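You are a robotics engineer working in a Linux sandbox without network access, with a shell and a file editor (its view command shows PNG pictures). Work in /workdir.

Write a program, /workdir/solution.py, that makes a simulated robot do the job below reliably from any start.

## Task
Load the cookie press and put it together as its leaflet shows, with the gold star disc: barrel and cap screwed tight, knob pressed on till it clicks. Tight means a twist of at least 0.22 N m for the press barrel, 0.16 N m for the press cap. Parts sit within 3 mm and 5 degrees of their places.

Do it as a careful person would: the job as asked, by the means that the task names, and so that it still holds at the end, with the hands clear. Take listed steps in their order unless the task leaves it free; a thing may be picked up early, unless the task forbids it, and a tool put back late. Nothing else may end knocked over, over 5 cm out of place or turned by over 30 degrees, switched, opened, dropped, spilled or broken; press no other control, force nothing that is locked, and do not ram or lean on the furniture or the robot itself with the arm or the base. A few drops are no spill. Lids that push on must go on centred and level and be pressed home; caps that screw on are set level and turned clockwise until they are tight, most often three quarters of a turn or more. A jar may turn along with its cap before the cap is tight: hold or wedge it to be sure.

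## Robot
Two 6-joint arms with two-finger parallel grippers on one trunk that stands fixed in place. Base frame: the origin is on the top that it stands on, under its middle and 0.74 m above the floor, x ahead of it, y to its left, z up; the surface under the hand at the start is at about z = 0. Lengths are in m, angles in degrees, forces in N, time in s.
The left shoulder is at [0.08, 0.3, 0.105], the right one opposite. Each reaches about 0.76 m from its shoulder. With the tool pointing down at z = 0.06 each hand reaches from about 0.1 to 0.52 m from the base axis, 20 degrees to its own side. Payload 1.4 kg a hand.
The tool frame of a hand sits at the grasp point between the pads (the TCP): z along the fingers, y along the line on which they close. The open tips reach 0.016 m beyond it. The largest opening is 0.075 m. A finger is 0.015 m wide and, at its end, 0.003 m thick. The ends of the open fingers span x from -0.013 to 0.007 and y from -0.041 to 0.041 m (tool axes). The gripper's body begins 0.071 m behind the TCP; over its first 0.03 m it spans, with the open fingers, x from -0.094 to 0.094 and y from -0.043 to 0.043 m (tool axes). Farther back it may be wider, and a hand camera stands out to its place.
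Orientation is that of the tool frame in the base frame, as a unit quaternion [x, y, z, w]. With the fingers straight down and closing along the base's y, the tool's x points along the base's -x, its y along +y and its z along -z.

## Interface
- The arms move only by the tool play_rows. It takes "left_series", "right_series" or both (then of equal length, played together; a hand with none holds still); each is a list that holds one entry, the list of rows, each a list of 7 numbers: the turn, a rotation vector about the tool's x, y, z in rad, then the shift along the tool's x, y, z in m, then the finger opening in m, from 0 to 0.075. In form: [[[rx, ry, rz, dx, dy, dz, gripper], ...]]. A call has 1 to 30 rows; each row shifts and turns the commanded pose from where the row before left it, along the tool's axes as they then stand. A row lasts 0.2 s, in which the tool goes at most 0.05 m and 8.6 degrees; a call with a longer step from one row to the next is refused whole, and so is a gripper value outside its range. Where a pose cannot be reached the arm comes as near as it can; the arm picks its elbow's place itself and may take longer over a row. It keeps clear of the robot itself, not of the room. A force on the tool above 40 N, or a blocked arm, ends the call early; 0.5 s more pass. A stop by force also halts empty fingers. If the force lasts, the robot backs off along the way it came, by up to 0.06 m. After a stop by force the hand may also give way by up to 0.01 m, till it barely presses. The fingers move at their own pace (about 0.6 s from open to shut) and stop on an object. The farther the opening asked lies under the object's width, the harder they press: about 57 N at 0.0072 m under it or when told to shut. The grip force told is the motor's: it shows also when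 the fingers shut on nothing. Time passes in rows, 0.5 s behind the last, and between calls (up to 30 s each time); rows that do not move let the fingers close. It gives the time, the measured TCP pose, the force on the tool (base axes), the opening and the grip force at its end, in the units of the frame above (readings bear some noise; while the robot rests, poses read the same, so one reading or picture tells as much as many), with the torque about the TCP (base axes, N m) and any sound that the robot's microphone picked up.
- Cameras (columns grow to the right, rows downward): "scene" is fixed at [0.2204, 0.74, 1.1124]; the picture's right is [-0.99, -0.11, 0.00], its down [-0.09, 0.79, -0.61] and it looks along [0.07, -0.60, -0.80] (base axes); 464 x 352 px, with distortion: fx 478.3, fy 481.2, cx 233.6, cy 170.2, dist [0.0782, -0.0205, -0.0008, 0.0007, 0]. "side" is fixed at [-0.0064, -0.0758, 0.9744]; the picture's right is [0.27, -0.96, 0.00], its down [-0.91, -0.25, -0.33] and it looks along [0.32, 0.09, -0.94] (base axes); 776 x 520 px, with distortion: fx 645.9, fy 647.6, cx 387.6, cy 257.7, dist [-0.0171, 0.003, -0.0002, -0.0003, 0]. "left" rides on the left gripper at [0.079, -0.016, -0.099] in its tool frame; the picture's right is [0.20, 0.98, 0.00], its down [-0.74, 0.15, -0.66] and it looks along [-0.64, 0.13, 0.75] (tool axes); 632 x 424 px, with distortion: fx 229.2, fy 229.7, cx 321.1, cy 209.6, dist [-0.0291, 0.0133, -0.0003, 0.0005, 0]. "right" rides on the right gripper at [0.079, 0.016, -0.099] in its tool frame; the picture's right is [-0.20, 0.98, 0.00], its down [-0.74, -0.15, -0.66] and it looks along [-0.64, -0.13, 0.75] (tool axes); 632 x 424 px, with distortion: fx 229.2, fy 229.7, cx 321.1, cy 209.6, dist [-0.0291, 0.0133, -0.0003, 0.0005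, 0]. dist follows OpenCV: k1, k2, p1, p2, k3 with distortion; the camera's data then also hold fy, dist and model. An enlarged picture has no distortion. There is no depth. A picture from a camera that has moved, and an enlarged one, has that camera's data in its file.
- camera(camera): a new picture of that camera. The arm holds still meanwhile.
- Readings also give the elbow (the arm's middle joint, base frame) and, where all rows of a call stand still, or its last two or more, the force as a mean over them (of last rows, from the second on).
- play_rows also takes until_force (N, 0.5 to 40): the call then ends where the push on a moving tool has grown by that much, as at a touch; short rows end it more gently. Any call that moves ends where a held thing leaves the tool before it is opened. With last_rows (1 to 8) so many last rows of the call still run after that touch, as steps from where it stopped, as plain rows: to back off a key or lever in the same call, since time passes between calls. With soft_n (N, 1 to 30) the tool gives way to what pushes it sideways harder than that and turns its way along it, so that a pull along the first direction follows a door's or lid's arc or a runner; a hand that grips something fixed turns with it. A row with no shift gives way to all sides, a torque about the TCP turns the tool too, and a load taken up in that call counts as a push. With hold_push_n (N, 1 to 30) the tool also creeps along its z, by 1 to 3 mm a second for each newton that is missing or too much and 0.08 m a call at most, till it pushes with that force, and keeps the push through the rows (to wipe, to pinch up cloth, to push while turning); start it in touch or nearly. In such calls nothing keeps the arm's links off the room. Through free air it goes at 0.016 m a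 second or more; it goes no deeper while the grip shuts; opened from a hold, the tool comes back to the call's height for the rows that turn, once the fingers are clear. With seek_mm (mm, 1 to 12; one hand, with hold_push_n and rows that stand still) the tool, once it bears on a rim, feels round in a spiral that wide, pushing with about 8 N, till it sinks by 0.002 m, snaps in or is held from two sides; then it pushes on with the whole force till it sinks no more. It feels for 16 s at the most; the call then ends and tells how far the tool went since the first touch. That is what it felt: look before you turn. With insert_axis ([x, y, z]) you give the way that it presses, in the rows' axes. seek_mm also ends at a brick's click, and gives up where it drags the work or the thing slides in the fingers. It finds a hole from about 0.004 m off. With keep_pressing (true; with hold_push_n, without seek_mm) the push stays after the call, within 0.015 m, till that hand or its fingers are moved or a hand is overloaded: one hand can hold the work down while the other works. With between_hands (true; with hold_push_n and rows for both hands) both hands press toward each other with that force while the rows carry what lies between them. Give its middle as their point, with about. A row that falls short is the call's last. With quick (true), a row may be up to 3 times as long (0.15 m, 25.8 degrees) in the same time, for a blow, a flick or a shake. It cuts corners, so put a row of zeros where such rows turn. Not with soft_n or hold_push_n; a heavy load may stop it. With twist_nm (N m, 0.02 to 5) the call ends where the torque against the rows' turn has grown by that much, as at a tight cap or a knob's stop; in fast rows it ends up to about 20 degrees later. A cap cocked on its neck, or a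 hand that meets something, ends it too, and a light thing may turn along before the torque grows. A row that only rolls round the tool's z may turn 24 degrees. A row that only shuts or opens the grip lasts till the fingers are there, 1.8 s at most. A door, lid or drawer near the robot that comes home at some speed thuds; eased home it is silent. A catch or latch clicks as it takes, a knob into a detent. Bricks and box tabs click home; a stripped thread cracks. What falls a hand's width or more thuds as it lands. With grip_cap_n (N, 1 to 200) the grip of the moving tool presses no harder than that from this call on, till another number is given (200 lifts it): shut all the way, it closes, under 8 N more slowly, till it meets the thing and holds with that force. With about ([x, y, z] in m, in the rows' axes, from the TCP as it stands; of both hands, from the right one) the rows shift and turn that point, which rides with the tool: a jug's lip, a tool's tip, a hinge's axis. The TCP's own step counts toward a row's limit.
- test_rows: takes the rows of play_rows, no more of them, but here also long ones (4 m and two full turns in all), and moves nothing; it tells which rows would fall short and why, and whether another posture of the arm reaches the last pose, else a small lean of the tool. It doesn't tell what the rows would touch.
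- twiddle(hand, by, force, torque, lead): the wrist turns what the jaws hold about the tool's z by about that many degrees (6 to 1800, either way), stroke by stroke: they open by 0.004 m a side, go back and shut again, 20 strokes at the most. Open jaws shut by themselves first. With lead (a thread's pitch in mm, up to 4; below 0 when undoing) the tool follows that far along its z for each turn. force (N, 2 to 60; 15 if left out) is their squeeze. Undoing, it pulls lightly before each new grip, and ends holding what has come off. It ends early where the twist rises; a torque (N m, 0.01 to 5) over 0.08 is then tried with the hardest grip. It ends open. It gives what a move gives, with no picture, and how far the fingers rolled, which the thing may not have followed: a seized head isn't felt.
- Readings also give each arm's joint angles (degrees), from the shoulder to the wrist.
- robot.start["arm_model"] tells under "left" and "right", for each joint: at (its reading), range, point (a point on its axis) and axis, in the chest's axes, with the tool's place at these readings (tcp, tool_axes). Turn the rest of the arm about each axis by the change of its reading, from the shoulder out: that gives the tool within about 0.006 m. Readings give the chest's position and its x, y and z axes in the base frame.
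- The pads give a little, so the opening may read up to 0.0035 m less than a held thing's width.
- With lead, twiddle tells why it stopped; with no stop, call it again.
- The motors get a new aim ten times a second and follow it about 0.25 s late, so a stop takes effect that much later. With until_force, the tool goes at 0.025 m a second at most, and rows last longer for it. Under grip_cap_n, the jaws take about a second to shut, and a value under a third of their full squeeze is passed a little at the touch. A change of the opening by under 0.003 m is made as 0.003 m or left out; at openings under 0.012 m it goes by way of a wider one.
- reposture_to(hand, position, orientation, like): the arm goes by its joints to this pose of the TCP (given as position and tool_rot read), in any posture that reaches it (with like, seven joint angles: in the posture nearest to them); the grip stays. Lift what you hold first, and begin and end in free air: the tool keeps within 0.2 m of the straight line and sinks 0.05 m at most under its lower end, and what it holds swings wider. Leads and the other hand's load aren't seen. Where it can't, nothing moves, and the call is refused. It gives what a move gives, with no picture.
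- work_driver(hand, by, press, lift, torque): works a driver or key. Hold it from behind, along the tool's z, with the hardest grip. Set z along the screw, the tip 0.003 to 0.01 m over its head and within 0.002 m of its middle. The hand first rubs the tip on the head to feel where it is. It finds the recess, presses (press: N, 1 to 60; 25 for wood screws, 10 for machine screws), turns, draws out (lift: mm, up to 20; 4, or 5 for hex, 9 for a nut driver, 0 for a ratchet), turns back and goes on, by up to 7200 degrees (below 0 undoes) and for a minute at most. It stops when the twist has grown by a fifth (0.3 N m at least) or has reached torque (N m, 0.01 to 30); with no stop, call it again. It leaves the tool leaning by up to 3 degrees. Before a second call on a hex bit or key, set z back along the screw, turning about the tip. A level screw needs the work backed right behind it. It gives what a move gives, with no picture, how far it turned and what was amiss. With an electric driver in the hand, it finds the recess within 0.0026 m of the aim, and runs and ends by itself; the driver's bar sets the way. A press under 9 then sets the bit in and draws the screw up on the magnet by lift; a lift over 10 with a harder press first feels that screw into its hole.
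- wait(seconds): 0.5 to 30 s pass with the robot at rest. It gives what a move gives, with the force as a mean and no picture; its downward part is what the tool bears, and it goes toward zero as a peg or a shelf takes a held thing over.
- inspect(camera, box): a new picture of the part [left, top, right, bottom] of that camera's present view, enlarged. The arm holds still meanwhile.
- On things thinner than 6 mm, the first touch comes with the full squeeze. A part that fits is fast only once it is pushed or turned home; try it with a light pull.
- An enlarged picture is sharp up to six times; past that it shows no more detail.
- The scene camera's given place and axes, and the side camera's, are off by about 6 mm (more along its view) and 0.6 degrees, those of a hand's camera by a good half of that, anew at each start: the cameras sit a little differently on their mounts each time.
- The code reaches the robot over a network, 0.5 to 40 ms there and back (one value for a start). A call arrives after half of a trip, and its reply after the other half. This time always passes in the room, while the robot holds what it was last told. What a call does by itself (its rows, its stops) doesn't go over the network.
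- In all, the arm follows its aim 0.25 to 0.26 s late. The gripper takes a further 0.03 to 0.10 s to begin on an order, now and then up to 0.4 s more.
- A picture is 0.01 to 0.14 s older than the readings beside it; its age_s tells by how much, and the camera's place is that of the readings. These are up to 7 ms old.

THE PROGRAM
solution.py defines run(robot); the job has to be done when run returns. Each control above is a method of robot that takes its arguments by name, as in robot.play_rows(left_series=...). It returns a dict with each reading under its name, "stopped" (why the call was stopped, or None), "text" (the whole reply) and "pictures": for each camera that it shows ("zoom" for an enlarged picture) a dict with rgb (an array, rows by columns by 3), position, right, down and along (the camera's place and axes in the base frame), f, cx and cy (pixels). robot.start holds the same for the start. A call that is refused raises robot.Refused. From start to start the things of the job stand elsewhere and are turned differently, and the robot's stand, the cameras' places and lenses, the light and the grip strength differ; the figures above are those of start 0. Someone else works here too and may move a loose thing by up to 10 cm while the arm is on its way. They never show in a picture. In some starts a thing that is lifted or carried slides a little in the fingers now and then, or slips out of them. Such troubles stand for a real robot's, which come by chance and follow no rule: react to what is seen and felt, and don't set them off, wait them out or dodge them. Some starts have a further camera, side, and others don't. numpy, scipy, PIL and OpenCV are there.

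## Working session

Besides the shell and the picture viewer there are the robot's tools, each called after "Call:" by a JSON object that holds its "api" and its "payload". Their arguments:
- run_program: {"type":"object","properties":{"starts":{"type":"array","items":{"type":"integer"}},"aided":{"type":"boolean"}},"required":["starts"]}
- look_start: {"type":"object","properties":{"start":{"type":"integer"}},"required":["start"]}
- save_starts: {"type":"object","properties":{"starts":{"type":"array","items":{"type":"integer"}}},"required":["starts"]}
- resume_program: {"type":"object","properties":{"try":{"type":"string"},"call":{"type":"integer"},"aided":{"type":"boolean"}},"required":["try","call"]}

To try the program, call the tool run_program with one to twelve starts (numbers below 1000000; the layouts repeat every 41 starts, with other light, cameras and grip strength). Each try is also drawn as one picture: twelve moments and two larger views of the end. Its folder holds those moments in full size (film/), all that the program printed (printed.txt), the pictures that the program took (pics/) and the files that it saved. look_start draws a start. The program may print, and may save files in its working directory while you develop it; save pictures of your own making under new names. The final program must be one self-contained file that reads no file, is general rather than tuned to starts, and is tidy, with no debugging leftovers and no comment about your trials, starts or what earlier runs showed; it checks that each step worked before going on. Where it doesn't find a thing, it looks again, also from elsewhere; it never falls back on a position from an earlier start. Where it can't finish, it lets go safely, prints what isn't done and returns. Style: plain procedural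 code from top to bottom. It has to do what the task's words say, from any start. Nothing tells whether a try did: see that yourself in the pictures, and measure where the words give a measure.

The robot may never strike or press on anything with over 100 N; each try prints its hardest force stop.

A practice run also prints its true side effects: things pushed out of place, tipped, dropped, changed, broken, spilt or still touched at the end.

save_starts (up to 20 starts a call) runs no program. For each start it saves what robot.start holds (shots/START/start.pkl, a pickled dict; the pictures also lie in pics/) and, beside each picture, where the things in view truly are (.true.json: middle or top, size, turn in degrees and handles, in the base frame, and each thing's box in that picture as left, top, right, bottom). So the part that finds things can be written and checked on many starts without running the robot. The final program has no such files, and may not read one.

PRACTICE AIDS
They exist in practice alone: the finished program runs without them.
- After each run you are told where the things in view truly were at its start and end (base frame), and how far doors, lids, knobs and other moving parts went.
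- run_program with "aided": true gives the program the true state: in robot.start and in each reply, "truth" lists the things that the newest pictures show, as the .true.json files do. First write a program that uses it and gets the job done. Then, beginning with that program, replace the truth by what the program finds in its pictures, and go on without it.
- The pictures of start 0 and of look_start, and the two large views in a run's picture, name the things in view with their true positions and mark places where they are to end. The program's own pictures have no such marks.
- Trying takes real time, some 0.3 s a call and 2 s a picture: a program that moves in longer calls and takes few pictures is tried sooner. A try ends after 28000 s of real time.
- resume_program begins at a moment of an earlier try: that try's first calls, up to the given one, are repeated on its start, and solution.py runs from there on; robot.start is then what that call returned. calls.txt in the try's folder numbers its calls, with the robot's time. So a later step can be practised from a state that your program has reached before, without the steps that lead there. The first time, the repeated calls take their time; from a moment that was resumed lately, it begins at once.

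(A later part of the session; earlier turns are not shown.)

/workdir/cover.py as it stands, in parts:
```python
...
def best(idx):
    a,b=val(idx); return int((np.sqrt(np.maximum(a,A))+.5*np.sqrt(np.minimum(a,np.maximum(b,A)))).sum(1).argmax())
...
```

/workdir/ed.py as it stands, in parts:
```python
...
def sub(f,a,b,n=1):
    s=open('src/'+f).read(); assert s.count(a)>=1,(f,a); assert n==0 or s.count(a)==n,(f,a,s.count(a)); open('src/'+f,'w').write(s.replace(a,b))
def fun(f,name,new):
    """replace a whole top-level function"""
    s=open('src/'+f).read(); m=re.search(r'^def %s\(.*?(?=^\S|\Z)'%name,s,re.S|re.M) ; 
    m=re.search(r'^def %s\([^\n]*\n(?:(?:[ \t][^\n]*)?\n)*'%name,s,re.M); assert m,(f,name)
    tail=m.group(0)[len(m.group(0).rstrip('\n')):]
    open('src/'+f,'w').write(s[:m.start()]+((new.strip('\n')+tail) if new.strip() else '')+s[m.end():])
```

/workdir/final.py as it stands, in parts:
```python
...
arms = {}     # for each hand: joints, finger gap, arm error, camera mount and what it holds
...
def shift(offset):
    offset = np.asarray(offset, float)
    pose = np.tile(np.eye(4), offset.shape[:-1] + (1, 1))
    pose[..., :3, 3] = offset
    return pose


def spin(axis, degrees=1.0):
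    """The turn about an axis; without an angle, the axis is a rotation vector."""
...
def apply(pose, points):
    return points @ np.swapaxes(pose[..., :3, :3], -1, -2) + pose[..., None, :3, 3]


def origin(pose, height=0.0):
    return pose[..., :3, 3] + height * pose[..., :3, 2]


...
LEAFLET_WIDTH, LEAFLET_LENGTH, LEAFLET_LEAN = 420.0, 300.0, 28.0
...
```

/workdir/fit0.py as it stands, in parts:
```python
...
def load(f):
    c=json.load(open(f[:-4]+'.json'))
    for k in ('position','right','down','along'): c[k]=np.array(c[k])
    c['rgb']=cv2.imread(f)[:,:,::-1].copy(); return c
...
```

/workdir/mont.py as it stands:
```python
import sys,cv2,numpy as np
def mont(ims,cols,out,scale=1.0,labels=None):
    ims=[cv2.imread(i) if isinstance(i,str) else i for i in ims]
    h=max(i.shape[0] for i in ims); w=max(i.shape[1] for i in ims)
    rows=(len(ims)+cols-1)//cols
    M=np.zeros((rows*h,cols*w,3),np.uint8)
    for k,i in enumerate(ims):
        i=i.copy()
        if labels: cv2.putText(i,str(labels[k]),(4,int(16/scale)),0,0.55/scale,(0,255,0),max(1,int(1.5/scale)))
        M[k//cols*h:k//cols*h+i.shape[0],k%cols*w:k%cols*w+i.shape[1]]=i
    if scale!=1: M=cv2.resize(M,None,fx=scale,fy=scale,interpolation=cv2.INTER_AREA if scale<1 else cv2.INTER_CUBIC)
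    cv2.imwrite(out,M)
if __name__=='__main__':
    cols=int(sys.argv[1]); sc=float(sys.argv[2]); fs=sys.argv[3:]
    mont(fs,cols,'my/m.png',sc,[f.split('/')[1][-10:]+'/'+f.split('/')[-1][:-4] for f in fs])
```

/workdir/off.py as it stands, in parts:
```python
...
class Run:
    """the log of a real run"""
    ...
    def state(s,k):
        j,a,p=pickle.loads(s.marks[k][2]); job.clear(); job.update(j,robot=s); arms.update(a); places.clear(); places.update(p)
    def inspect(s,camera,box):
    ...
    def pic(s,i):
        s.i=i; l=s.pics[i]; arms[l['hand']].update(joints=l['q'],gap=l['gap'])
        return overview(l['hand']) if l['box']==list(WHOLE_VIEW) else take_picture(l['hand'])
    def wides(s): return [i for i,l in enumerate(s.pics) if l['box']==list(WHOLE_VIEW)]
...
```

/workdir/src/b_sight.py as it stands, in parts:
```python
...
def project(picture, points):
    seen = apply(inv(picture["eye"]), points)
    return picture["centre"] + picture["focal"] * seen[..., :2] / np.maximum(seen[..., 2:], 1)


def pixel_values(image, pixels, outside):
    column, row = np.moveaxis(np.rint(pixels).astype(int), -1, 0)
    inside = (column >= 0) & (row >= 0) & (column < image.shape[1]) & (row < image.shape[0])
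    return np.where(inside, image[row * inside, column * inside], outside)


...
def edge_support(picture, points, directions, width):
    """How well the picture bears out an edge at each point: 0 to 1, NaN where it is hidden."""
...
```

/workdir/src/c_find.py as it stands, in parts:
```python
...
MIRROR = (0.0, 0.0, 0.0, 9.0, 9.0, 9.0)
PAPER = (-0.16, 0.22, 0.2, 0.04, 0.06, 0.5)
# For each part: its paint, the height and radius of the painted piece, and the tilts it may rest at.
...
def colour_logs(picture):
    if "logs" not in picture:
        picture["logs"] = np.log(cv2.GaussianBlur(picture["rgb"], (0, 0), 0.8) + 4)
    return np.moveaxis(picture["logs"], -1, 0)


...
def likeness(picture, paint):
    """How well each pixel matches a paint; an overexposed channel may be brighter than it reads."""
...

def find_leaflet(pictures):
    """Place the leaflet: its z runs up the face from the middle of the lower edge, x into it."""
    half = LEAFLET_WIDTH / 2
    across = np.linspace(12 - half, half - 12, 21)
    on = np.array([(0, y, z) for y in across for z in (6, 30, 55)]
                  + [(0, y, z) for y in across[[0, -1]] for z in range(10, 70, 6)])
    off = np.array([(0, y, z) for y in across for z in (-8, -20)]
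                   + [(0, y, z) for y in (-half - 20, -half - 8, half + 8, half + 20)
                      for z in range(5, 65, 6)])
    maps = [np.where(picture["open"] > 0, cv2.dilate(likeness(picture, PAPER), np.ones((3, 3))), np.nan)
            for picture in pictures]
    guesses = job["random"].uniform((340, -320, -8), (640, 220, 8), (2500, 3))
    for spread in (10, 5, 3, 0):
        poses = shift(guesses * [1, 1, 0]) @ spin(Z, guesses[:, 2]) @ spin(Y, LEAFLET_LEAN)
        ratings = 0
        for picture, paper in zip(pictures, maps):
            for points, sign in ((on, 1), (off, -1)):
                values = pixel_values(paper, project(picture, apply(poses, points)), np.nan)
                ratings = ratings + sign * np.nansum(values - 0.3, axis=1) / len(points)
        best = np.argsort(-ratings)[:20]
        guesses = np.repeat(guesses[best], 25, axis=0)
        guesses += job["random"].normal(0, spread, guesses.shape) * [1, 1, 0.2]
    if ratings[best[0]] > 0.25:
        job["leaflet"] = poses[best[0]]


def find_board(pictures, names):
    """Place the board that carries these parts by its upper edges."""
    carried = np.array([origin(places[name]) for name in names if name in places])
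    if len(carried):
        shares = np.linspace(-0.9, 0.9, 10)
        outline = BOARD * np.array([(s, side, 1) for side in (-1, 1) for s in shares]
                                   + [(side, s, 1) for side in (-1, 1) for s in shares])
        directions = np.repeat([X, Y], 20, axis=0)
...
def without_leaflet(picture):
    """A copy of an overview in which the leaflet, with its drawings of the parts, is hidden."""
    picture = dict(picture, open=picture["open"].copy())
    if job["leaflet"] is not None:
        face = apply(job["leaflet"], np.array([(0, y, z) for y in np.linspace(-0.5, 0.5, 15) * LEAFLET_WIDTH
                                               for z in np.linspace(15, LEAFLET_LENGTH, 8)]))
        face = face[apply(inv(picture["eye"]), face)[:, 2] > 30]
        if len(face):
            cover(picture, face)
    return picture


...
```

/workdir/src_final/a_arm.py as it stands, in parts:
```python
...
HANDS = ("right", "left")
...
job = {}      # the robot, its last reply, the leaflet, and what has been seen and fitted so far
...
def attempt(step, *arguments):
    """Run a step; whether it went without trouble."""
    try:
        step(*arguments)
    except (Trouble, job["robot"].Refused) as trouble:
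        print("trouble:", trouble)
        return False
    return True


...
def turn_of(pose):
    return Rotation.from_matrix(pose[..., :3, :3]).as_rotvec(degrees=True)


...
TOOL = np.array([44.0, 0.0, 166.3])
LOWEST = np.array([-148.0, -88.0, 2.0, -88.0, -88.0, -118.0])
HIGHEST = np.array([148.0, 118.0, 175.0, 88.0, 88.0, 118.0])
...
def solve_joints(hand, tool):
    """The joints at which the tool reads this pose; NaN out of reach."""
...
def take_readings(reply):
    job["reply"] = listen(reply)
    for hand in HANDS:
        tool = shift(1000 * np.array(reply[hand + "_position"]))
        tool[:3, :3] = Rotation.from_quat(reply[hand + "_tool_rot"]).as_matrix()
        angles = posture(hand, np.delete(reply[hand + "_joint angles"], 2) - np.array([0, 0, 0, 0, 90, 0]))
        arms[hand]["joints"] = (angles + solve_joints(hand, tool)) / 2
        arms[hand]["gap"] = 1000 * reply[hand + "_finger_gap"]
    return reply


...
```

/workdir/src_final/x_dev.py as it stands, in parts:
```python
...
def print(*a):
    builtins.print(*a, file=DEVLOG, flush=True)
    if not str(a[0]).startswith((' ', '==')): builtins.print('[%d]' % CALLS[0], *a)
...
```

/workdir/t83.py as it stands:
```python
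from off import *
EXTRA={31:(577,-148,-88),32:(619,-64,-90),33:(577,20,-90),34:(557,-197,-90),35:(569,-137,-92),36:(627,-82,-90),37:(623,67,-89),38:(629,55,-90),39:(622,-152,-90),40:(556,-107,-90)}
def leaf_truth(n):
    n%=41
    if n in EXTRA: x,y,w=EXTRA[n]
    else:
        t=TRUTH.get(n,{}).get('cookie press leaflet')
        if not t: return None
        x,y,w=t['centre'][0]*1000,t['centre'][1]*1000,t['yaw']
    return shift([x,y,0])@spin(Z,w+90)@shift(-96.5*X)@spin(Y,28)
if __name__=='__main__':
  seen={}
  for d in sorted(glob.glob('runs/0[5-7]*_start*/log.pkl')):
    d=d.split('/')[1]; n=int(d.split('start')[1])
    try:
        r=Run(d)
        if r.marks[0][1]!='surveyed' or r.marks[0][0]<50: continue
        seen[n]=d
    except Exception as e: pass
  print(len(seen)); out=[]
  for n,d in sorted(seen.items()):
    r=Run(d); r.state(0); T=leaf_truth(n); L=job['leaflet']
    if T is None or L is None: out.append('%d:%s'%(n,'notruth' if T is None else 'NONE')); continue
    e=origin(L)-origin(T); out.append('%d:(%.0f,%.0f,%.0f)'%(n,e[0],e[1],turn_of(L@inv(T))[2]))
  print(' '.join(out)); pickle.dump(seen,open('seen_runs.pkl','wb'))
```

View /workdir/my/m.png

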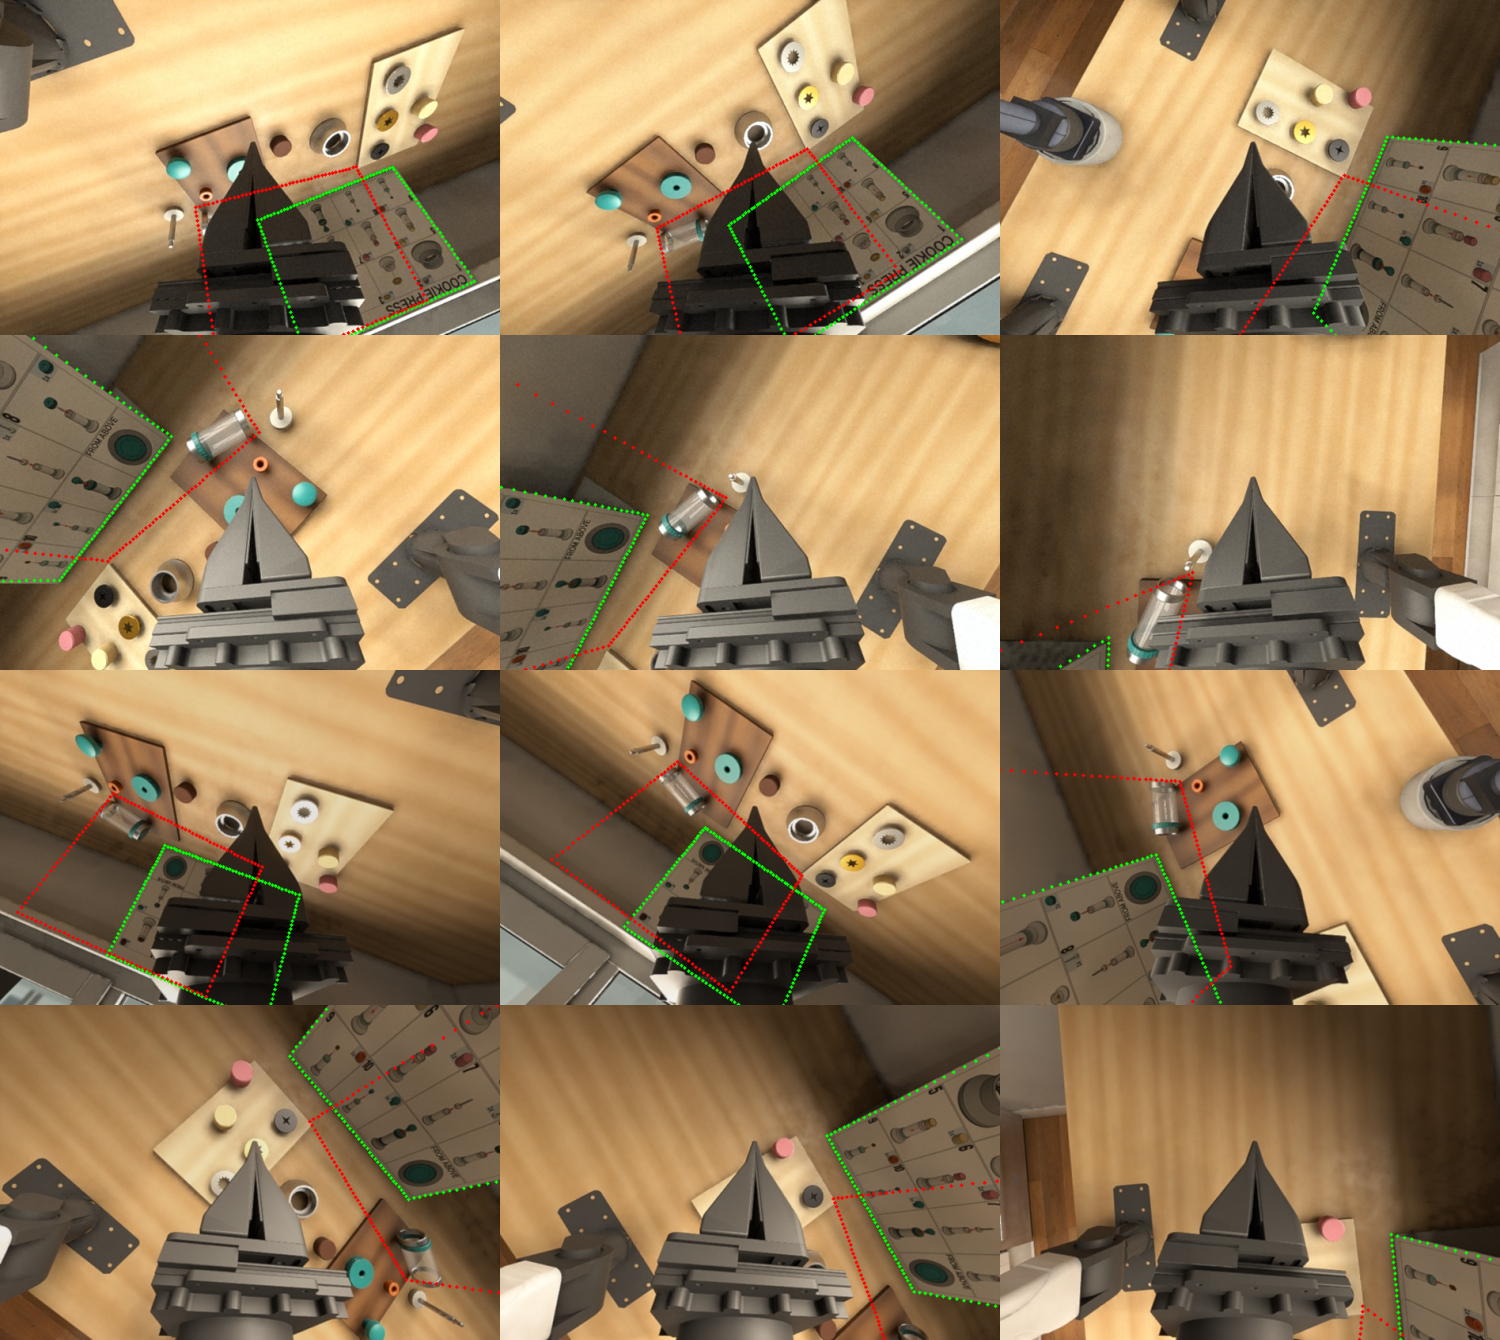

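```bash
cd /workdir; cat > t85.py <<'EOF'
from t83 import *
seen=pickle.load(open('seen_runs.pkl','rb')); ims=[]; stats=[]
for n,d in sorted(seen.items()):
    r=Run(d); r.state(0); T=leaf_truth(r.n)
    G=np.stack(np.meshgrid([0.],np.arange(230,-230,-0.6),np.arange(320,-20,-0.6),indexing='ij'),-1)[0].transpose(1,0,2)
    acc=np.zeros(G.shape); best=np.zeros(G.shape[:2]); cols=[]
    for i in r.wides()[:12]:
        p=r.pic(i); W=apply(T,G.reshape(-1,3)); px=np.float32(project(p,W)).reshape(*G.shape[:2],2); dep=apply(inv(p['eye']),W)[:,2].reshape(G.shape[:2])
        w=(pixel_values(p['open'],px,0)>0)*(dep>30)/np.maximum(dep,30)
        if n in (38,95,41,100):
            im=cv2.remap(p['rgb'],px,None,cv2.INTER_CUBIC); m=w>best; acc[m]=im[m]; best[m]=w[m]
        m=(w>0)&(abs(G[...,1])<200)&(G[...,2]>5)&(G[...,2]<60)
        if m.sum()>3000:
            red,green,blue=[pixel_values(c,px[m],0) for c in colour_logs(p)]
            cols.append(np.median([red-green,blue-green,green],axis=1)-np.median(arms[p['hand']]['wood'],axis=0))
    stats.append('%d:%s'%(n,np.median(cols,axis=0).round(2)))
    if n in (38,95,41,100): ims.append(np.uint8(np.clip(acc[:,:,::-1],0,255)))
print(' '.join(stats))
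cv2.imwrite('my/m.png',np.vstack([np.hstack(ims[:2]),np.hstack(ims[2:])]))
EOF
python3 t85.py
```

```text
Traceback (most recent call last):
  File "/workdir/t85.py", line 8, in <module>
    p=r.pic(i); W=apply(T,G.reshape(-1,3)); px=np.float32(project(p,W)).reshape(*G.shape[:2],2); dep=apply(inv(p['eye']),W)[:,2].reshape(G.shape[:2])
  File "/workdir/off.py", line 59, in pic
    return overview(l['hand']) if l['box']==list(WHOLE_VIEW) else take_picture(l['hand'])
           ~~~~~~~~^^^^^^^^^^^
  File "/workdir/src/c_find.py", line 41, in overview
    picture = take_picture(hand)
  File "/workdir/src/b_sight.py", line 128, in take_picture
    shot = listen(job["robot"].inspect(camera=hand, box=[int(side) for side in box]))["pictures"]["zoom"]
           ~~~~~~^^^^^^^^^^^^^^^^^^^^^^^^^^^^^^^^^^^^^^^^^^^^^^^^^^^^^^^^^^^^^^^^^^^^
  File "/workdir/src/a_arm.py", line 186, in listen
    job["clicked"] |= any(sound in str(reply.get("heard")) for sound in ("snap", "click"))
    ~~~^^^^^^^^^^^
KeyError: 'clicked'
```

View /workdir/my/m.png

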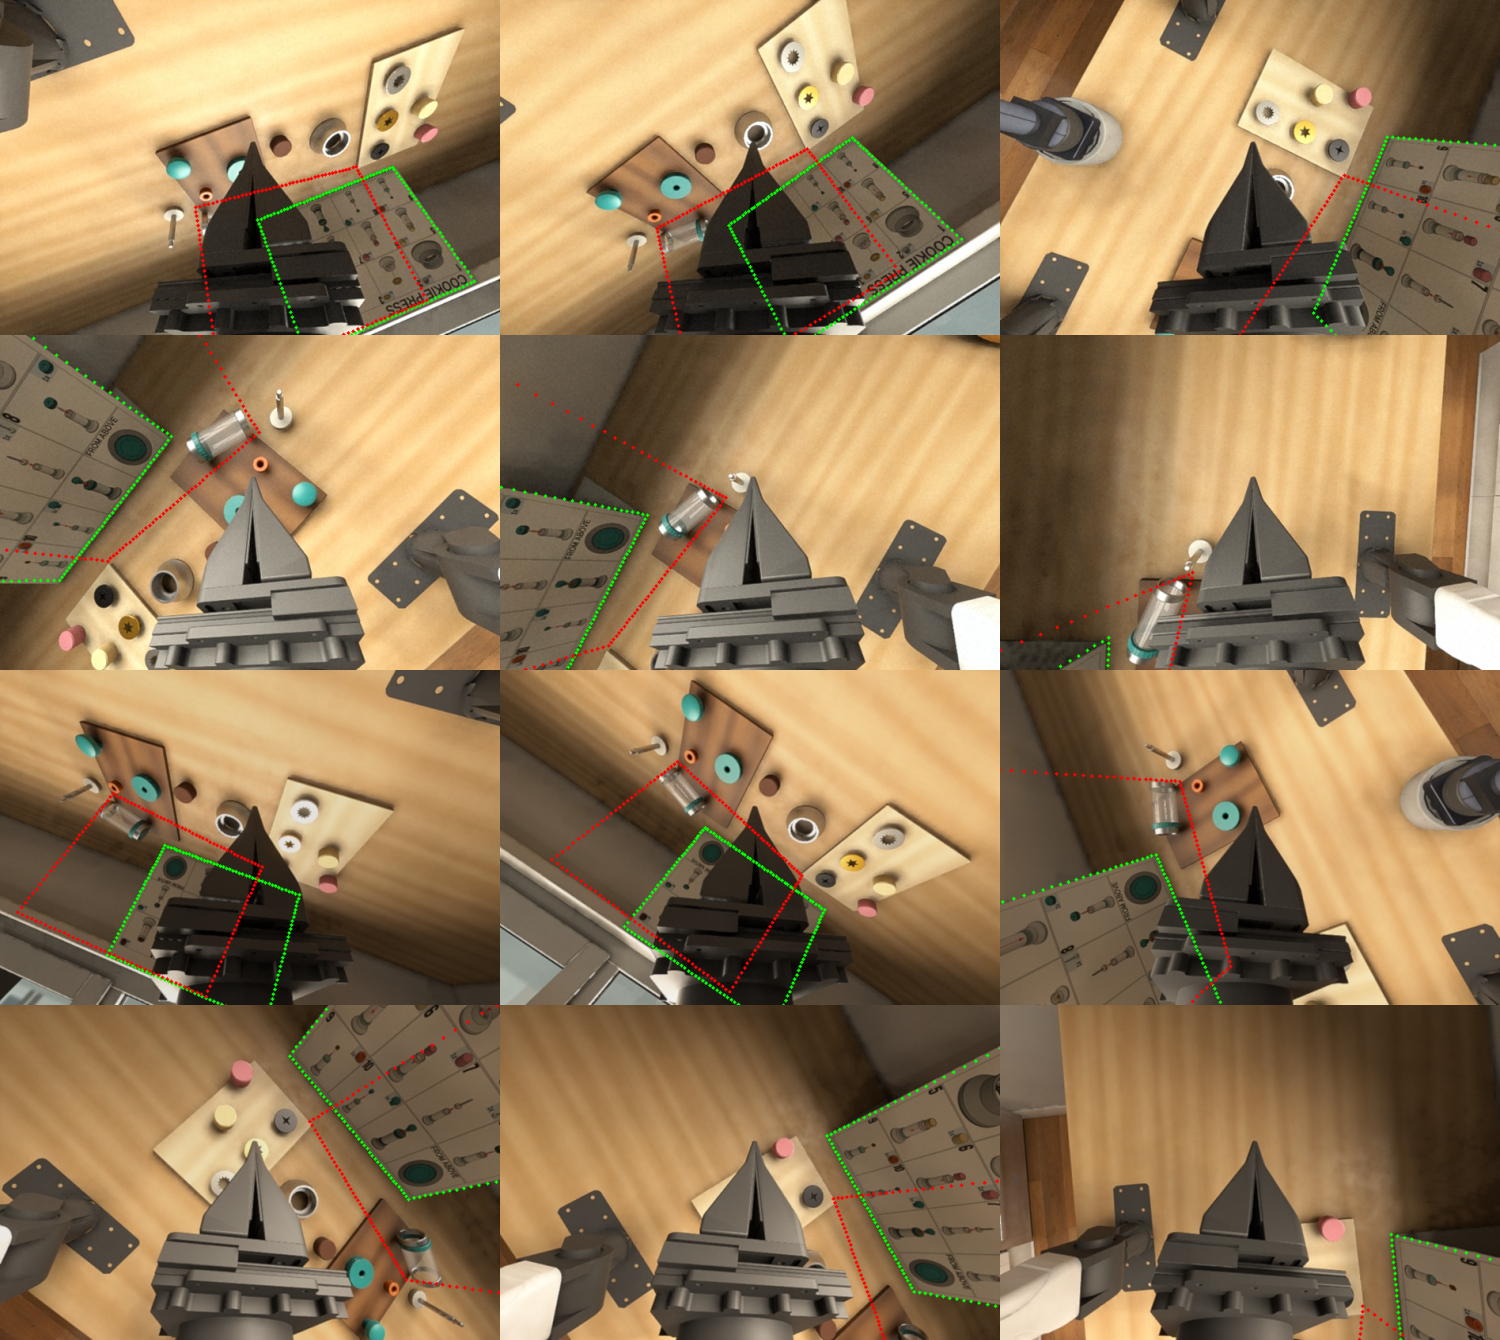

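```bash
cd /workdir; sed -i 's/job.clear(); job.update(j,robot=s);/job.clear(); job.update(clicked=False,doubts=0,misses=0); job.update(j,robot=s);/' off.py; python3 t85.py
```

```text
34:[-0.15  0.22  0.17] 35:[-0.16  0.23  0.27] 38:[-0.08  0.15 -0.42] 39:[-0.18  0.25  0.28] 41:[-0.12  0.19 -0.03] 43:[-0.13  0.24 -0.13] 46:[-0.16  0.23  0.14] 52:[-0.13  0.22  0.07] 59:[-0.15  0.23  0.1 ] 60:[-0.16  0.25  0.26] 63:[-0.16  0.23  0.22] 66:[-0.13  0.2  -0.16] 68:[-0.16  0.26  0.19] 70:[-0.18  0.26  0.32] 82:[-0.13  0.23  0.01] 83:[-0.16  0.26  0.24] 84:[-0.15  0.25  0.1 ] 85:[-0.15  0.22  0.1 ] 86:[-0.13  0.17 -0.03] 87:[-0.14  0.2   0.15] 88:[-0.13  0.22  0.06] 89:[-0.15  0.22  0.21] 90:[-0.14  0.22  0.14] 91:[-0.14  0.22  0.08] 92:[-0.16  0.25  0.35] 93:[-0.13  0.21  0.03] 94:[-0.13  0.21  0.  ] 95:[-0.14  0.22 -0.04] 96:[-0.16  0.23  0.3 ] 97:[-0.13  0.22  0.03] 98:[-0.17  0.25  0.16] 99:[-0.14  0.23 -0.01] 100:[-0.13  0.22  0.08] 101:[-0.15  0.26  0.1 ] 102:[-0.13  0.2  -0.09] 103:[-0.13  0.23 -0.11] 104:[-0.15  0.24  0.31] 105:[-0.11  0.2   0.06] 106:[-0.12  0.17  0.03] 107:[-0.15  0.26 -0.03] 108:[-0.13  0.22  0.01] 109:[-0.13  0.2   0.03] 110:[-0.14  0.22  0.07]
```

View /workdir/my/m.png

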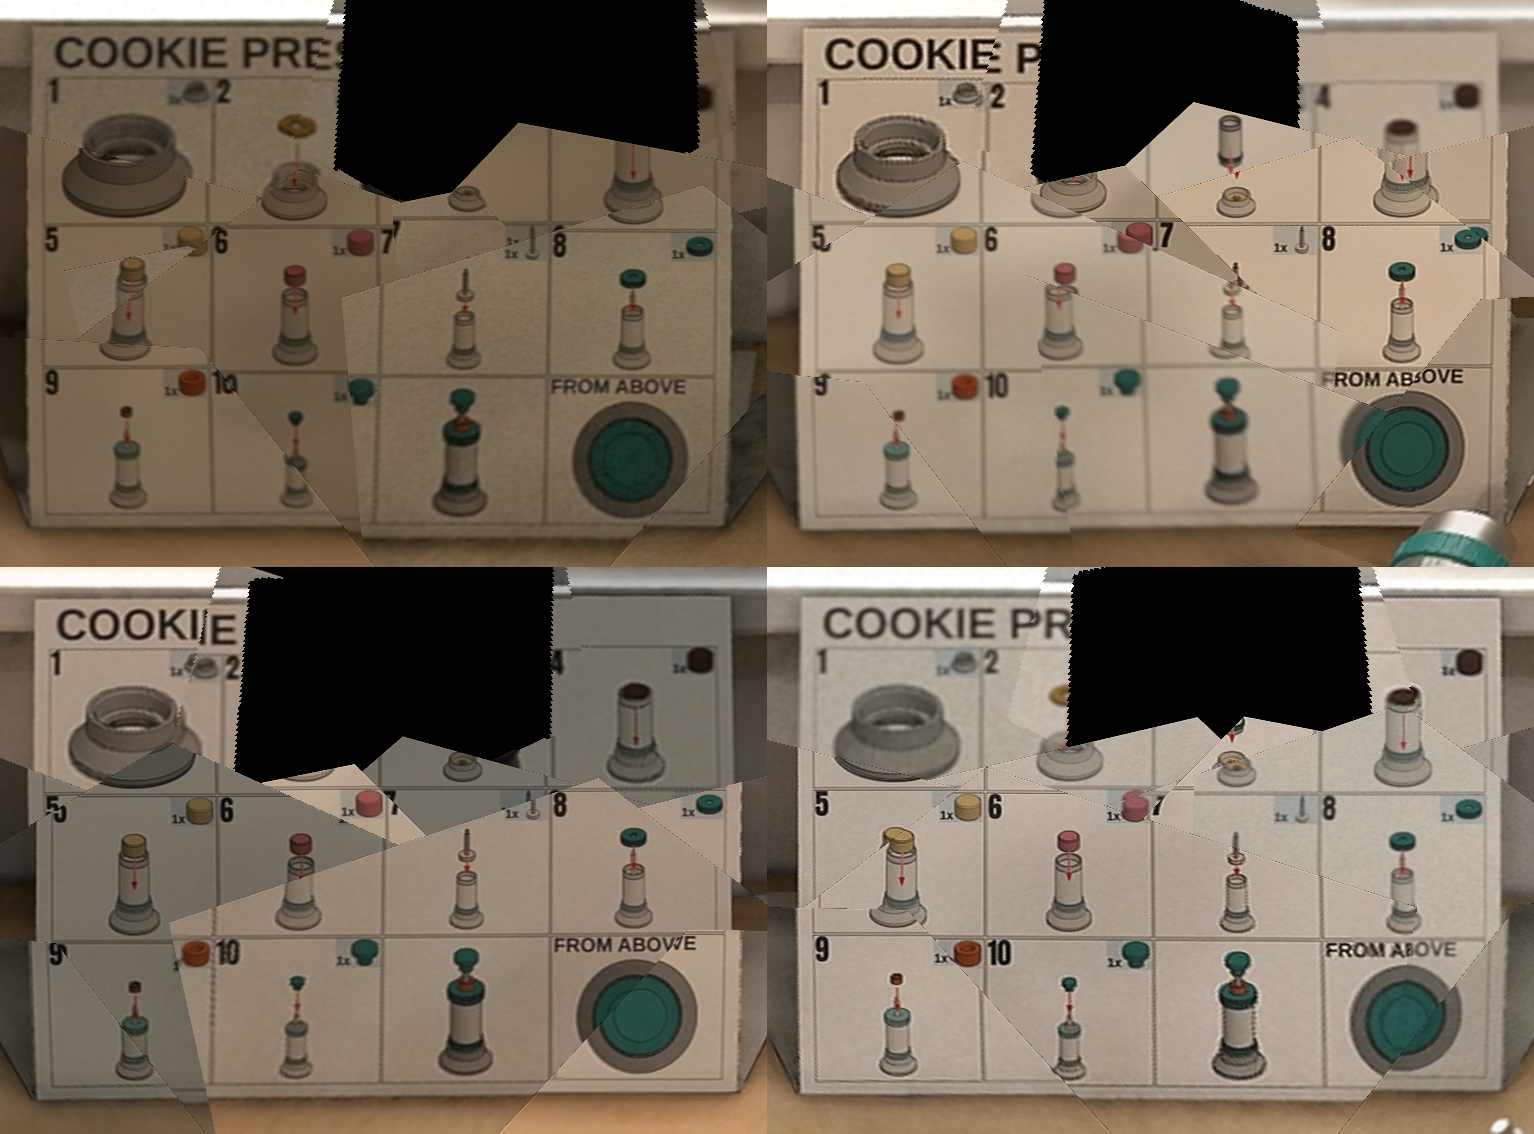

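```bash
cd /workdir; cat > t86.py <<'EOF'
from t83 import *
seen=pickle.load(open('seen_runs.pkl','rb'))
half=210; across=np.linspace(12-half,half-12,21)
on=np.array([(0,y,z) for y in across for z in (6,30,55)]+[(0,y,z) for y in across[[0,-1]] for z in range(10,70,6)])
off=np.array([(0,y,z) for y in across for z in (-8,-20)]+[(0,y,z) for y in (-half-20,-half-8,half+8,half+20) for z in range(5,65,6)])
lev=[(0,y,z) for y in across for z in (4,97,184)]; upr=[(0,y,z) for y in (-207,-101,0,101,207) for z in range(12,180,14)]
lines=np.array(lev+upr,float); dirs=np.repeat([Y,Z],[len(lev),len(upr)],axis=0)
def paint_r(pics,maps,poses):
    R=[]
    for p,m in zip(pics,maps):
        R.append(sum(s*np.nansum(pixel_values(m,project(p,apply(poses,P)),np.nan)-0.3,axis=1)/len(P) for P,s in ((on,1),(off,-1))))
    return np.array(R)
def edge_r(pics,poses,w):
    return np.array([np.nansum(edge_support(p,apply(poses,lines),dirs@np.swapaxes(poses[:,:3,:3],1,2),w)-0.3,axis=1)/len(lines) for p in pics])
rng=np.random.default_rng(0)
for n,d in sorted(seen.items())[int(sys.argv[1])::2]:
    r=Run(d); r.state(0); T=leaf_truth(r.n); pics=[r.pic(i) for i in r.wides()[:12]]
    g=rng.uniform((340,-320,-8),(640,220,8),(3000,3)); poses=shift(g*[1,1,0])@spin(Z,g[:,2])@spin(Y,28)
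    far=norm((origin(poses)-origin(T))/[1,1.5,1],axis=1)>35; poses=np.concatenate([shift(rng.normal(0,3,(30,3))*[1,1,0])@T,poses[far]])
    out=[]
    for paint in (PAPER,(-0.14,0.22,0.05,0.06,0.08,0.8),(-0.14,0.22,0.05,0.07,0.1,2)):
        maps=[np.where(p['open']>0,cv2.dilate(likeness(p,paint),np.ones((3,3))),np.nan) for p in pics]
        R=paint_r(pics,maps,poses); s=R.sum(0); out.append('%.2f/%.2f (%.2f/%.2f)'%(s[:30].max(),s[30:].max(),R[0,:30].max(),R[0,30:].max()))
    for w in (2.5,5):
        R=edge_r(pics,poses,w); s=R.sum(0); out.append('e %.2f/%.2f (%.2f/%.2f)'%(s[:30].max(),s[30:].max(),R[0,:30].max(),R[0,30:].max()))
    print(n,' | '.join(out),flush=True)
EOF
(python3 t86.py 0 > o0.txt 2>&1 & python3 t86.py 1 > o1.txt 2>&1; wait); sort -n o0.txt o1.txt
```

```text
34 6.79/4.53 (0.52/0.31) | 6.39/4.35 (0.47/0.35) | 5.84/4.08 (0.42/0.37) | e 3.44/2.36 (0.15/0.10) | e 4.33/3.37 (0.21/0.17)
35 6.78/4.49 (0.59/0.33) | 6.50/4.30 (0.58/0.34) | 6.10/4.08 (0.56/0.36) | e 3.28/2.17 (0.18/0.11) | e 4.05/2.85 (0.22/0.15)
38 1.80/1.16 (0.11/0.12) | 4.02/2.43 (0.33/0.28) | 4.26/2.63 (0.38/0.33) | e 3.00/1.84 (0.36/0.25) | e 3.79/2.68 (0.42/0.37)
39 5.69/3.41 (0.50/0.27) | 5.08/3.05 (0.45/0.26) | 4.74/2.94 (0.42/0.26) | e 3.16/1.72 (0.12/0.07) | e 3.88/2.59 (0.15/0.13)
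41 3.14/2.28 (0.24/0.19) | 5.64/4.17 (0.48/0.39) | 5.81/4.40 (0.51/0.39) | e 3.22/2.12 (0.31/0.27) | e 3.99/2.94 (0.36/0.35)
43 4.73/3.02 (0.35/0.28) | 6.21/3.79 (0.46/0.37) | 6.11/3.72 (0.46/0.36) | e 3.35/2.07 (0.26/0.23) | e 4.18/2.95 (0.31/0.31)
46 6.14/3.63 (0.48/0.38) | 5.67/3.46 (0.32/0.38) | 5.60/3.50 (0.24/0.38) | e 3.14/1.79 (0.23/0.14) | e 3.94/2.67 (0.28/0.24)
52 5.38/3.44 (0.43/0.34) | 6.69/4.48 (0.47/0.42) | 6.47/4.53 (0.43/0.43) | e 3.13/1.40 (0.21/0.16) | e 3.90/2.37 (0.24/0.23)
59 6.44/3.85 (0.59/0.51) | 6.46/4.14 (0.62/0.56) | 6.38/4.28 (0.62/0.57) | e 3.15/1.76 (0.33/0.26) | e 3.93/2.54 (0.39/0.35)
60 5.45/3.61 (0.44/0.30) | 5.16/3.44 (0.42/0.32) | 5.23/3.55 (0.43/0.34) | e 3.08/1.97 (0.15/0.11) | e 3.86/2.73 (0.18/0.15)
63 6.59/4.28 (0.45/0.36) | 6.24/4.02 (0.46/0.38) | 6.16/3.97 (0.47/0.38) | e 3.15/1.73 (0.19/0.13) | e 4.02/2.68 (0.23/0.21)
66 4.17/2.82 (0.26/0.20) | 5.74/3.96 (0.46/0.27) | 5.92/4.14 (0.51/0.28) | e 2.75/1.79 (0.17/0.11) | e 3.40/2.55 (0.21/0.18)
68 6.03/3.73 (0.47/0.37) | 6.34/4.02 (0.42/0.37) | 6.43/4.20 (0.38/0.37) | e 3.39/1.81 (0.23/0.15) | e 4.19/2.76 (0.28/0.25)
70 5.54/2.83 (0.52/0.35) | 5.12/2.81 (0.49/0.35) | 5.43/3.03 (0.52/0.35) | e 3.16/1.72 (0.18/0.12) | e 3.97/2.62 (0.23/0.19)
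82 4.84/3.65 (0.42/0.34) | 6.31/4.75 (0.56/0.46) | 6.21/4.70 (0.55/0.46) | e 3.22/1.89 (0.30/0.24) | e 4.02/2.81 (0.35/0.33)
83 5.22/3.62 (0.39/0.31) | 5.23/3.66 (0.40/0.33) | 5.36/3.89 (0.43/0.35) | e 3.10/1.86 (0.15/0.10) | e 3.89/2.65 (0.18/0.16)
84 5.53/3.35 (0.43/0.35) | 6.26/3.66 (0.50/0.41) | 6.33/3.68 (0.49/0.41) | e 3.38/1.63 (0.28/0.19) | e 4.19/2.64 (0.33/0.30)
85 5.77/3.79 (0.49/0.43) | 5.98/3.74 (0.56/0.50) | 5.74/3.65 (0.54/0.49) | e 2.89/1.79 (0.29/0.19) | e 3.74/2.58 (0.34/0.29)
86 3.44/2.26 (0.26/0.20) | 5.48/3.59 (0.43/0.36) | 5.74/3.94 (0.45/0.39) | e 3.34/1.99 (0.29/0.25) | e 4.17/2.86 (0.34/0.33)
87 5.96/4.08 (0.42/0.35) | 6.56/4.43 (0.42/0.42) | 6.53/4.39 (0.39/0.44) | e 3.07/1.36 (0.20/0.12) | e 3.86/2.30 (0.23/0.21)
88 4.84/3.37 (0.36/0.32) | 5.99/4.26 (0.48/0.41) | 5.87/4.21 (0.47/0.40) | e 2.97/1.86 (0.28/0.20) | e 3.76/2.67 (0.32/0.29)
89 6.06/3.94 (0.67/0.37) | 6.26/4.32 (0.67/0.34) | 6.18/4.36 (0.65/0.35) | e 3.22/2.18 (0.28/0.20) | e 4.11/3.06 (0.32/0.25)
90 6.04/4.00 (0.58/0.35) | 6.38/4.28 (0.58/0.39) | 6.23/4.28 (0.58/0.38) | e 3.30/2.29 (0.24/0.15) | e 4.16/3.07 (0.29/0.22)
91 5.41/3.22 (0.43/0.36) | 6.53/4.06 (0.51/0.42) | 6.47/4.07 (0.49/0.40) | e 3.40/1.95 (0.28/0.19) | e 4.16/2.78 (0.33/0.28)
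92 5.66/3.45 (0.46/0.31) | 5.80/3.43 (0.48/0.31) | 6.05/3.59 (0.50/0.32) | e 3.10/2.02 (0.17/0.14) | e 3.88/2.86 (0.20/0.19)
93 4.63/3.04 (0.38/0.30) | 6.38/4.34 (0.49/0.38) | 6.20/4.39 (0.52/0.38) | e 3.00/1.80 (0.17/0.13) | e 3.77/2.59 (0.21/0.20)
94 3.84/2.87 (0.21/0.25) | 4.97/3.78 (0.30/0.31) | 4.89/3.99 (0.28/0.30) | e 2.67/1.52 (0.16/0.11) | e 3.38/2.30 (0.19/0.19)
95 5.73/4.04 (0.45/0.39) | 5.70/4.06 (0.47/0.40) | 5.12/3.73 (0.44/0.37) | e 2.89/1.63 (0.26/0.22) | e 3.56/2.36 (0.31/0.29)
96 6.65/3.81 (0.57/0.35) | 5.97/3.64 (0.55/0.34) | 5.53/3.53 (0.51/0.34) | e 3.21/1.72 (0.21/0.11) | e 4.13/2.71 (0.26/0.19)
97 5.24/3.62 (0.50/0.46) | 5.63/4.07 (0.57/0.53) | 5.12/3.82 (0.53/0.49) | e 3.24/1.98 (0.30/0.23) | e 4.07/2.82 (0.36/0.32)
98 5.08/3.85 (0.50/0.43) | 4.92/3.70 (0.46/0.45) | 5.08/3.85 (0.48/0.46) | e 2.97/1.75 (0.21/0.12) | e 3.89/2.65 (0.27/0.19)
99 5.70/3.46 (0.44/0.34) | 5.91/3.44 (0.46/0.28) | 5.39/3.15 (0.42/0.26) | e 3.02/1.73 (0.22/0.17) | e 3.81/2.53 (0.26/0.24)
100 5.78/3.64 (0.53/0.43) | 5.96/3.86 (0.57/0.49) | 5.31/3.59 (0.53/0.46) | e 3.14/1.99 (0.32/0.26) | e 3.94/2.77 (0.37/0.34)
101 5.03/3.03 (0.48/0.27) | 5.25/3.00 (0.50/0.28) | 4.95/2.84 (0.48/0.32) | e 3.02/1.85 (0.15/0.11) | e 3.84/2.64 (0.20/0.16)
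102 4.49/2.98 (0.24/0.23) | 5.12/3.15 (0.28/0.26) | 4.56/2.82 (0.26/0.27) | e 3.11/1.50 (0.16/0.13) | e 3.91/2.47 (0.19/0.19)
103 5.43/3.46 (0.42/0.32) | 5.98/3.55 (0.45/0.37) | 5.38/3.18 (0.40/0.33) | e 3.22/1.84 (0.24/0.20) | e 3.91/2.61 (0.28/0.29)
104 6.17/3.62 (0.42/0.35) | 6.04/3.45 (0.39/0.36) | 6.22/3.60 (0.38/0.36) | e 3.16/1.85 (0.18/0.13) | e 3.99/2.80 (0.20/0.20)
105 4.97/3.00 (0.57/0.31) | 6.07/4.01 (0.55/0.41) | 5.65/3.89 (0.48/0.48) | e 3.49/2.20 (0.22/0.09) | e 4.34/3.04 (0.27/0.15)
106 3.43/2.55 (0.19/0.18) | 4.35/3.17 (0.32/0.25) | 4.12/2.99 (0.32/0.29) | e 2.70/1.63 (0.18/0.15) | e 3.42/2.41 (0.22/0.21)
107 4.39/2.76 (0.35/0.27) | 5.57/3.30 (0.48/0.32) | 5.75/3.50 (0.53/0.34) | e 2.56/1.27 (0.15/0.09) | e 3.29/2.15 (0.19/0.16)
108 5.43/3.84 (0.56/0.52) | 5.80/4.19 (0.61/0.58) | 5.29/3.91 (0.56/0.53) | e 2.95/1.75 (0.38/0.29) | e 3.76/2.58 (0.45/0.40)
109 4.59/3.12 (0.36/0.27) | 6.40/4.16 (0.47/0.37) | 6.28/4.04 (0.46/0.36) | e 3.41/2.23 (0.29/0.22) | e 4.28/3.13 (0.34/0.31)
110 6.12/4.31 (0.39/0.31) | 5.91/4.01 (0.37/0.28) | 5.26/3.59 (0.34/0.26) | e 3.32/2.22 (0.16/0.14) | e 4.10/2.97 (0.19/0.20)
```

```bash
cd /workdir; grep -n "def find_leaflet" -A26 src/c_find.py | grep DEV; cat > ch1.py <<'EOF'
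from ed import *
sub('c_find.py','PAPER = (-0.16, 0.22, 0.2, 0.04, 0.06, 0.5)','PAPER = (-0.14, 0.22, 0.05, 0.06, 0.08, 0.8)')
fun('c_find.py','find_leaflet','''
def find_leaflet(pictures):
    """Place the leaflet by the colour of its paper and by its edges and the lines between its panels.
    Its z runs up the face from the middle of the lower edge, its x into the face."""
    half = LEAFLET_WIDTH / 2
    across = np.linspace(12 - half, half - 12, 21)
    on = np.array([(0, y, z) for y in across for z in (6, 30, 55)]
                  + [(0, y, z) for y in across[[0, -1]] for z in range(10, 70, 6)])
    off = np.array([(0, y, z) for y in across for z in (-8, -20)]
                   + [(0, y, z) for y in (-half - 20, -half - 8, half + 8, half + 20)
                      for z in range(5, 65, 6)])
    level = [(0, y, z) for y in across for z in (4, 97, 184)]
    upright = [(0, y, z) for y in (3 - half, -101, 0, 101, half - 3) for z in range(12, 180, 14)]
    lines, directions = np.array(level + upright), np.repeat([Y, Z], [len(level), len(upright)], axis=0)
    maps = [np.where(picture["open"] > 0, cv2.dilate(likeness(picture, PAPER), np.ones((3, 3))), np.nan)
            for picture in pictures]
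    guesses = job["random"].uniform((340, -320, -8), (640, 220, 8), (2500, 3))
    for spread in (10, 5, 3, 0):
        poses = shift(guesses * [1, 1, 0]) @ spin(Z, guesses[:, 2]) @ spin(Y, LEAFLET_LEAN)
        ratings = 0
        for picture, paper in zip(pictures, maps):
            for points, sign in ((on, 1), (off, -1)):
                values = pixel_values(paper, project(picture, apply(poses, points)), np.nan)
                ratings = ratings + sign * np.nansum(values - 0.3, axis=1) / len(points)
            support = edge_support(picture, apply(poses, lines),
                                   directions @ np.swapaxes(poses[:, :3, :3], 1, 2), 2.5 + spread / 4)
            ratings = ratings + np.nansum(support - 0.3, axis=1) / len(lines)
        best = np.argsort(-ratings)[:20]
        guesses = np.repeat(guesses[best], 25, axis=0)
        guesses += job["random"].normal(0, spread, guesses.shape) * [1, 1, 0.2]
    if ratings[best[0]] > 0.4:
        job["leaflet"] = poses[best[0]]
''')
sub('c_find.py','''    picture = dict(picture, open=picture["open"].copy())
''','''    picture = dict(picture, open=picture["open"].copy())
    picture.pop("distances", None)
''')
sub('a_arm.py','LOWEST = np.array([-148.0, -88.0, 2.0, -88.0, -88.0, -118.0])','LOWEST = np.array([-148.0, -88.0, 26.0, -88.0, -88.0, -118.0])  # the elbow is kept a little bent')
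sub('a_arm.py','arms[hand]["joints"] = (angles + solve_joints(hand, tool)) / 2','arms[hand]["joints"] = np.nanmean([angles, solve_joints(hand, tool)], axis=0)')
sub('a_arm.py','except (Trouble, job["robot"].Refused) as trouble:','except (Trouble, ValueError, job["robot"].Refused) as trouble:')
EOF
python3 ch1.py; cat > t87.py <<'EOF'
from t83 import *
seen=pickle.load(open('seen_runs.pkl','rb'))
for n,d in sorted(seen.items())[int(sys.argv[1])::2]:
    r=Run(d); r.state(0); T=leaf_truth(r.n); job.update(leaflet=None,misses=0); out=[]; pics=[]; t0=time.process_time()
    for h in HANDS: arms[h]['wood']=[]
    for k,i in enumerate(r.wides()[:12]):
        pics.append(r.pic(i))
        if k in (0,1,3,6,11):
            find_leaflet(pics); L=job['leaflet']
            out.append('None' if L is None else '(%.0f,%.0f,%.0f)'%(*(origin(L)-origin(T))[:2],turn_of(L@inv(T))[2]))
    print(n,' '.join(out),'%.1fs'%(time.process_time()-t0),flush=True)
EOF
(python3 t87.py 0 > o0.txt 2>&1 & python3 t87.py 1 > o1.txt 2>&1; wait); sort -n o0.txt o1.txt
```

```text
34 (-4,8,-2) (-1,4,-1) (-2,5,-1) (-0,3,-0) (1,4,-1) 3.3s
35 (-4,-1,1) (-6,2,-1) (-3,-0,1) (-0,-1,0) (-1,-1,0) 3.2s
38 (1,9,-0) (1,6,0) (2,5,0) (-2,-0,0) (-1,1,-0) 3.2s
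39 (-5,1,1) (-6,6,-1) (-0,5,-1) (-0,-0,0) (0,-1,0) 3.1s
41 (-1,1,0) (-2,2,-0) (-0,-3,0) (1,-2,-0) (1,-2,0) 3.0s
43 (-4,7,-3) (-2,6,-2) (-1,4,-1) (2,-1,0) (1,-1,-0) 3.2s
46 (-24,4,-6) (-6,3,-1) (-5,2,-1) (-3,1,-0) (-2,3,-0) 3.1s
52 (-5,3,-1) (-2,4,-0) (-1,2,-0) (0,-1,0) (0,2,-0) 3.1s
59 (-3,3,-1) (-3,4,-0) (-2,1,-1) (-1,-0,-0) (-1,-0,-0) 3.2s
60 (-22,11,-7) (-28,20,-10) (-3,3,-0) (-1,1,-0) (-1,1,-1) 3.1s
63 (-11,4,-3) (-7,3,-2) (-5,1,-2) (-1,-2,0) (-1,1,-1) 3.1s
66 (1,5,-2) (-1,5,-2) (1,2,-0) (0,2,-1) (1,2,-0) 3.2s
68 (-14,3,-3) (-7,2,-1) (-5,-1,-0) (-2,-2,0) (-3,-2,0) 3.1s
70 (-8,-3,0) (-10,-1,-0) (-7,-0,-1) (-5,-5,-0) (-5,-2,-0) 3.1s
82 (-4,4,-1) (-1,3,-0) (1,2,0) (2,-3,1) (1,-2,1) 3.2s
83 (-20,3,-5) (-14,10,-5) (-4,3,-1) (-2,-0,-0) (-2,2,-1) 3.3s
84 (4,4,0) (-4,4,-2) (1,-0,0) (1,-1,-0) (0,0,-0) 3.0s
85 (-3,5,-0) (-3,4,-0) (-1,0,1) (2,1,1) (-1,0,0) 3.1s
86 (-2,1,-1) (-9,2,-3) (-2,-5,0) (1,-5,1) (1,-5,1) 3.0s
87 (-13,1,-3) (-6,1,-1) (-3,-0,-0) (-0,-3,0) (-2,0,-0) 3.2s
88 (-1,5,-2) (-7,4,-3) (-1,-1,-1) (-0,-1,-1) (-1,-3,-1) 3.1s
89 (-3,-0,-1) (-2,0,-1) (-1,-0,-1) (0,-2,-1) (-1,0,-1) 3.2s
90 (-6,-2,0) (-4,1,0) (-1,1,-0) (0,-4,1) (0,1,-0) 3.1s
91 (-2,5,-1) (-4,7,-2) (-1,0,-0) (-1,-0,-0) (-1,-1,-0) 3.2s
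92 (-17,8,-7) (-3,6,-2) (-2,4,-1) (0,-2,-0) (0,0,-1) 3.0s
93 (-10,2,-3) (-5,1,-1) (-1,0,-0) (-0,-1,0) (0,1,-0) 3.1s
94 (13,3,4) (-0,6,-0) (4,4,1) (-2,1,0) (-1,3,0) 3.1s
95 (-4,2,-2) (-8,-0,-2) (-0,-1,1) (1,-3,1) (0,-0,-0) 3.1s
96 (-9,0,-1) (-4,1,-1) (-3,-0,-1) (-0,-2,-0) (-1,-1,-1) 3.1s
97 (-3,7,-0) (-5,6,-1) (-3,4,-0) (2,-1,2) (-0,1,0) 3.2s
98 (-8,3,-2) (-8,3,-2) (-3,2,-0) (-0,-0,1) (-3,-0,0) 3.2s
99 (-6,-3,-3) (-1,-2,-1) (0,-3,-1) (-0,-5,-0) (1,-4,-1) 3.2s
100 (1,5,-1) (-1,5,-1) (-3,3,-1) (1,-2,1) (1,1,-0) 3.1s
101 (-0,1,-0) (-10,7,-4) (-1,4,-1) (-1,0,0) (-1,-1,1) 3.0s
102 (-12,13,-6) (-9,12,-5) (1,4,-1) (-0,2,-0) (-0,3,-0) 3.1s
103 (-7,4,-1) (-4,3,-1) (1,-1,1) (1,-0,0) (0,-0,-0) 3.0s
104 (-19,6,-8) (-5,2,-2) (-4,0,-2) (0,-3,-1) (2,-2,-1) 3.1s
105 (-3,5,-1) (-1,4,-1) (-0,5,-0) (0,4,0) (1,1,-0) 3.2s
106 (4,8,-0) (9,5,2) (5,5,0) (2,3,0) (2,3,-0) 3.1s
107 (-8,2,-1) (-8,2,-1) (-3,0,-0) (-2,-1,0) (-1,-1,0) 3.2s
108 (-2,1,0) (1,3,-0) (-1,-2,1) (-0,-3,0) (-1,-3,0) 3.0s
109 (-12,-1,-2) (-6,0,-1) (-2,-3,0) (-1,-2,0) (-2,-2,-0) 3.2s
110 (-12,12,-6) (-12,11,-5) (0,3,-0) (1,2,-0) (2,2,-0) 3.1s
```

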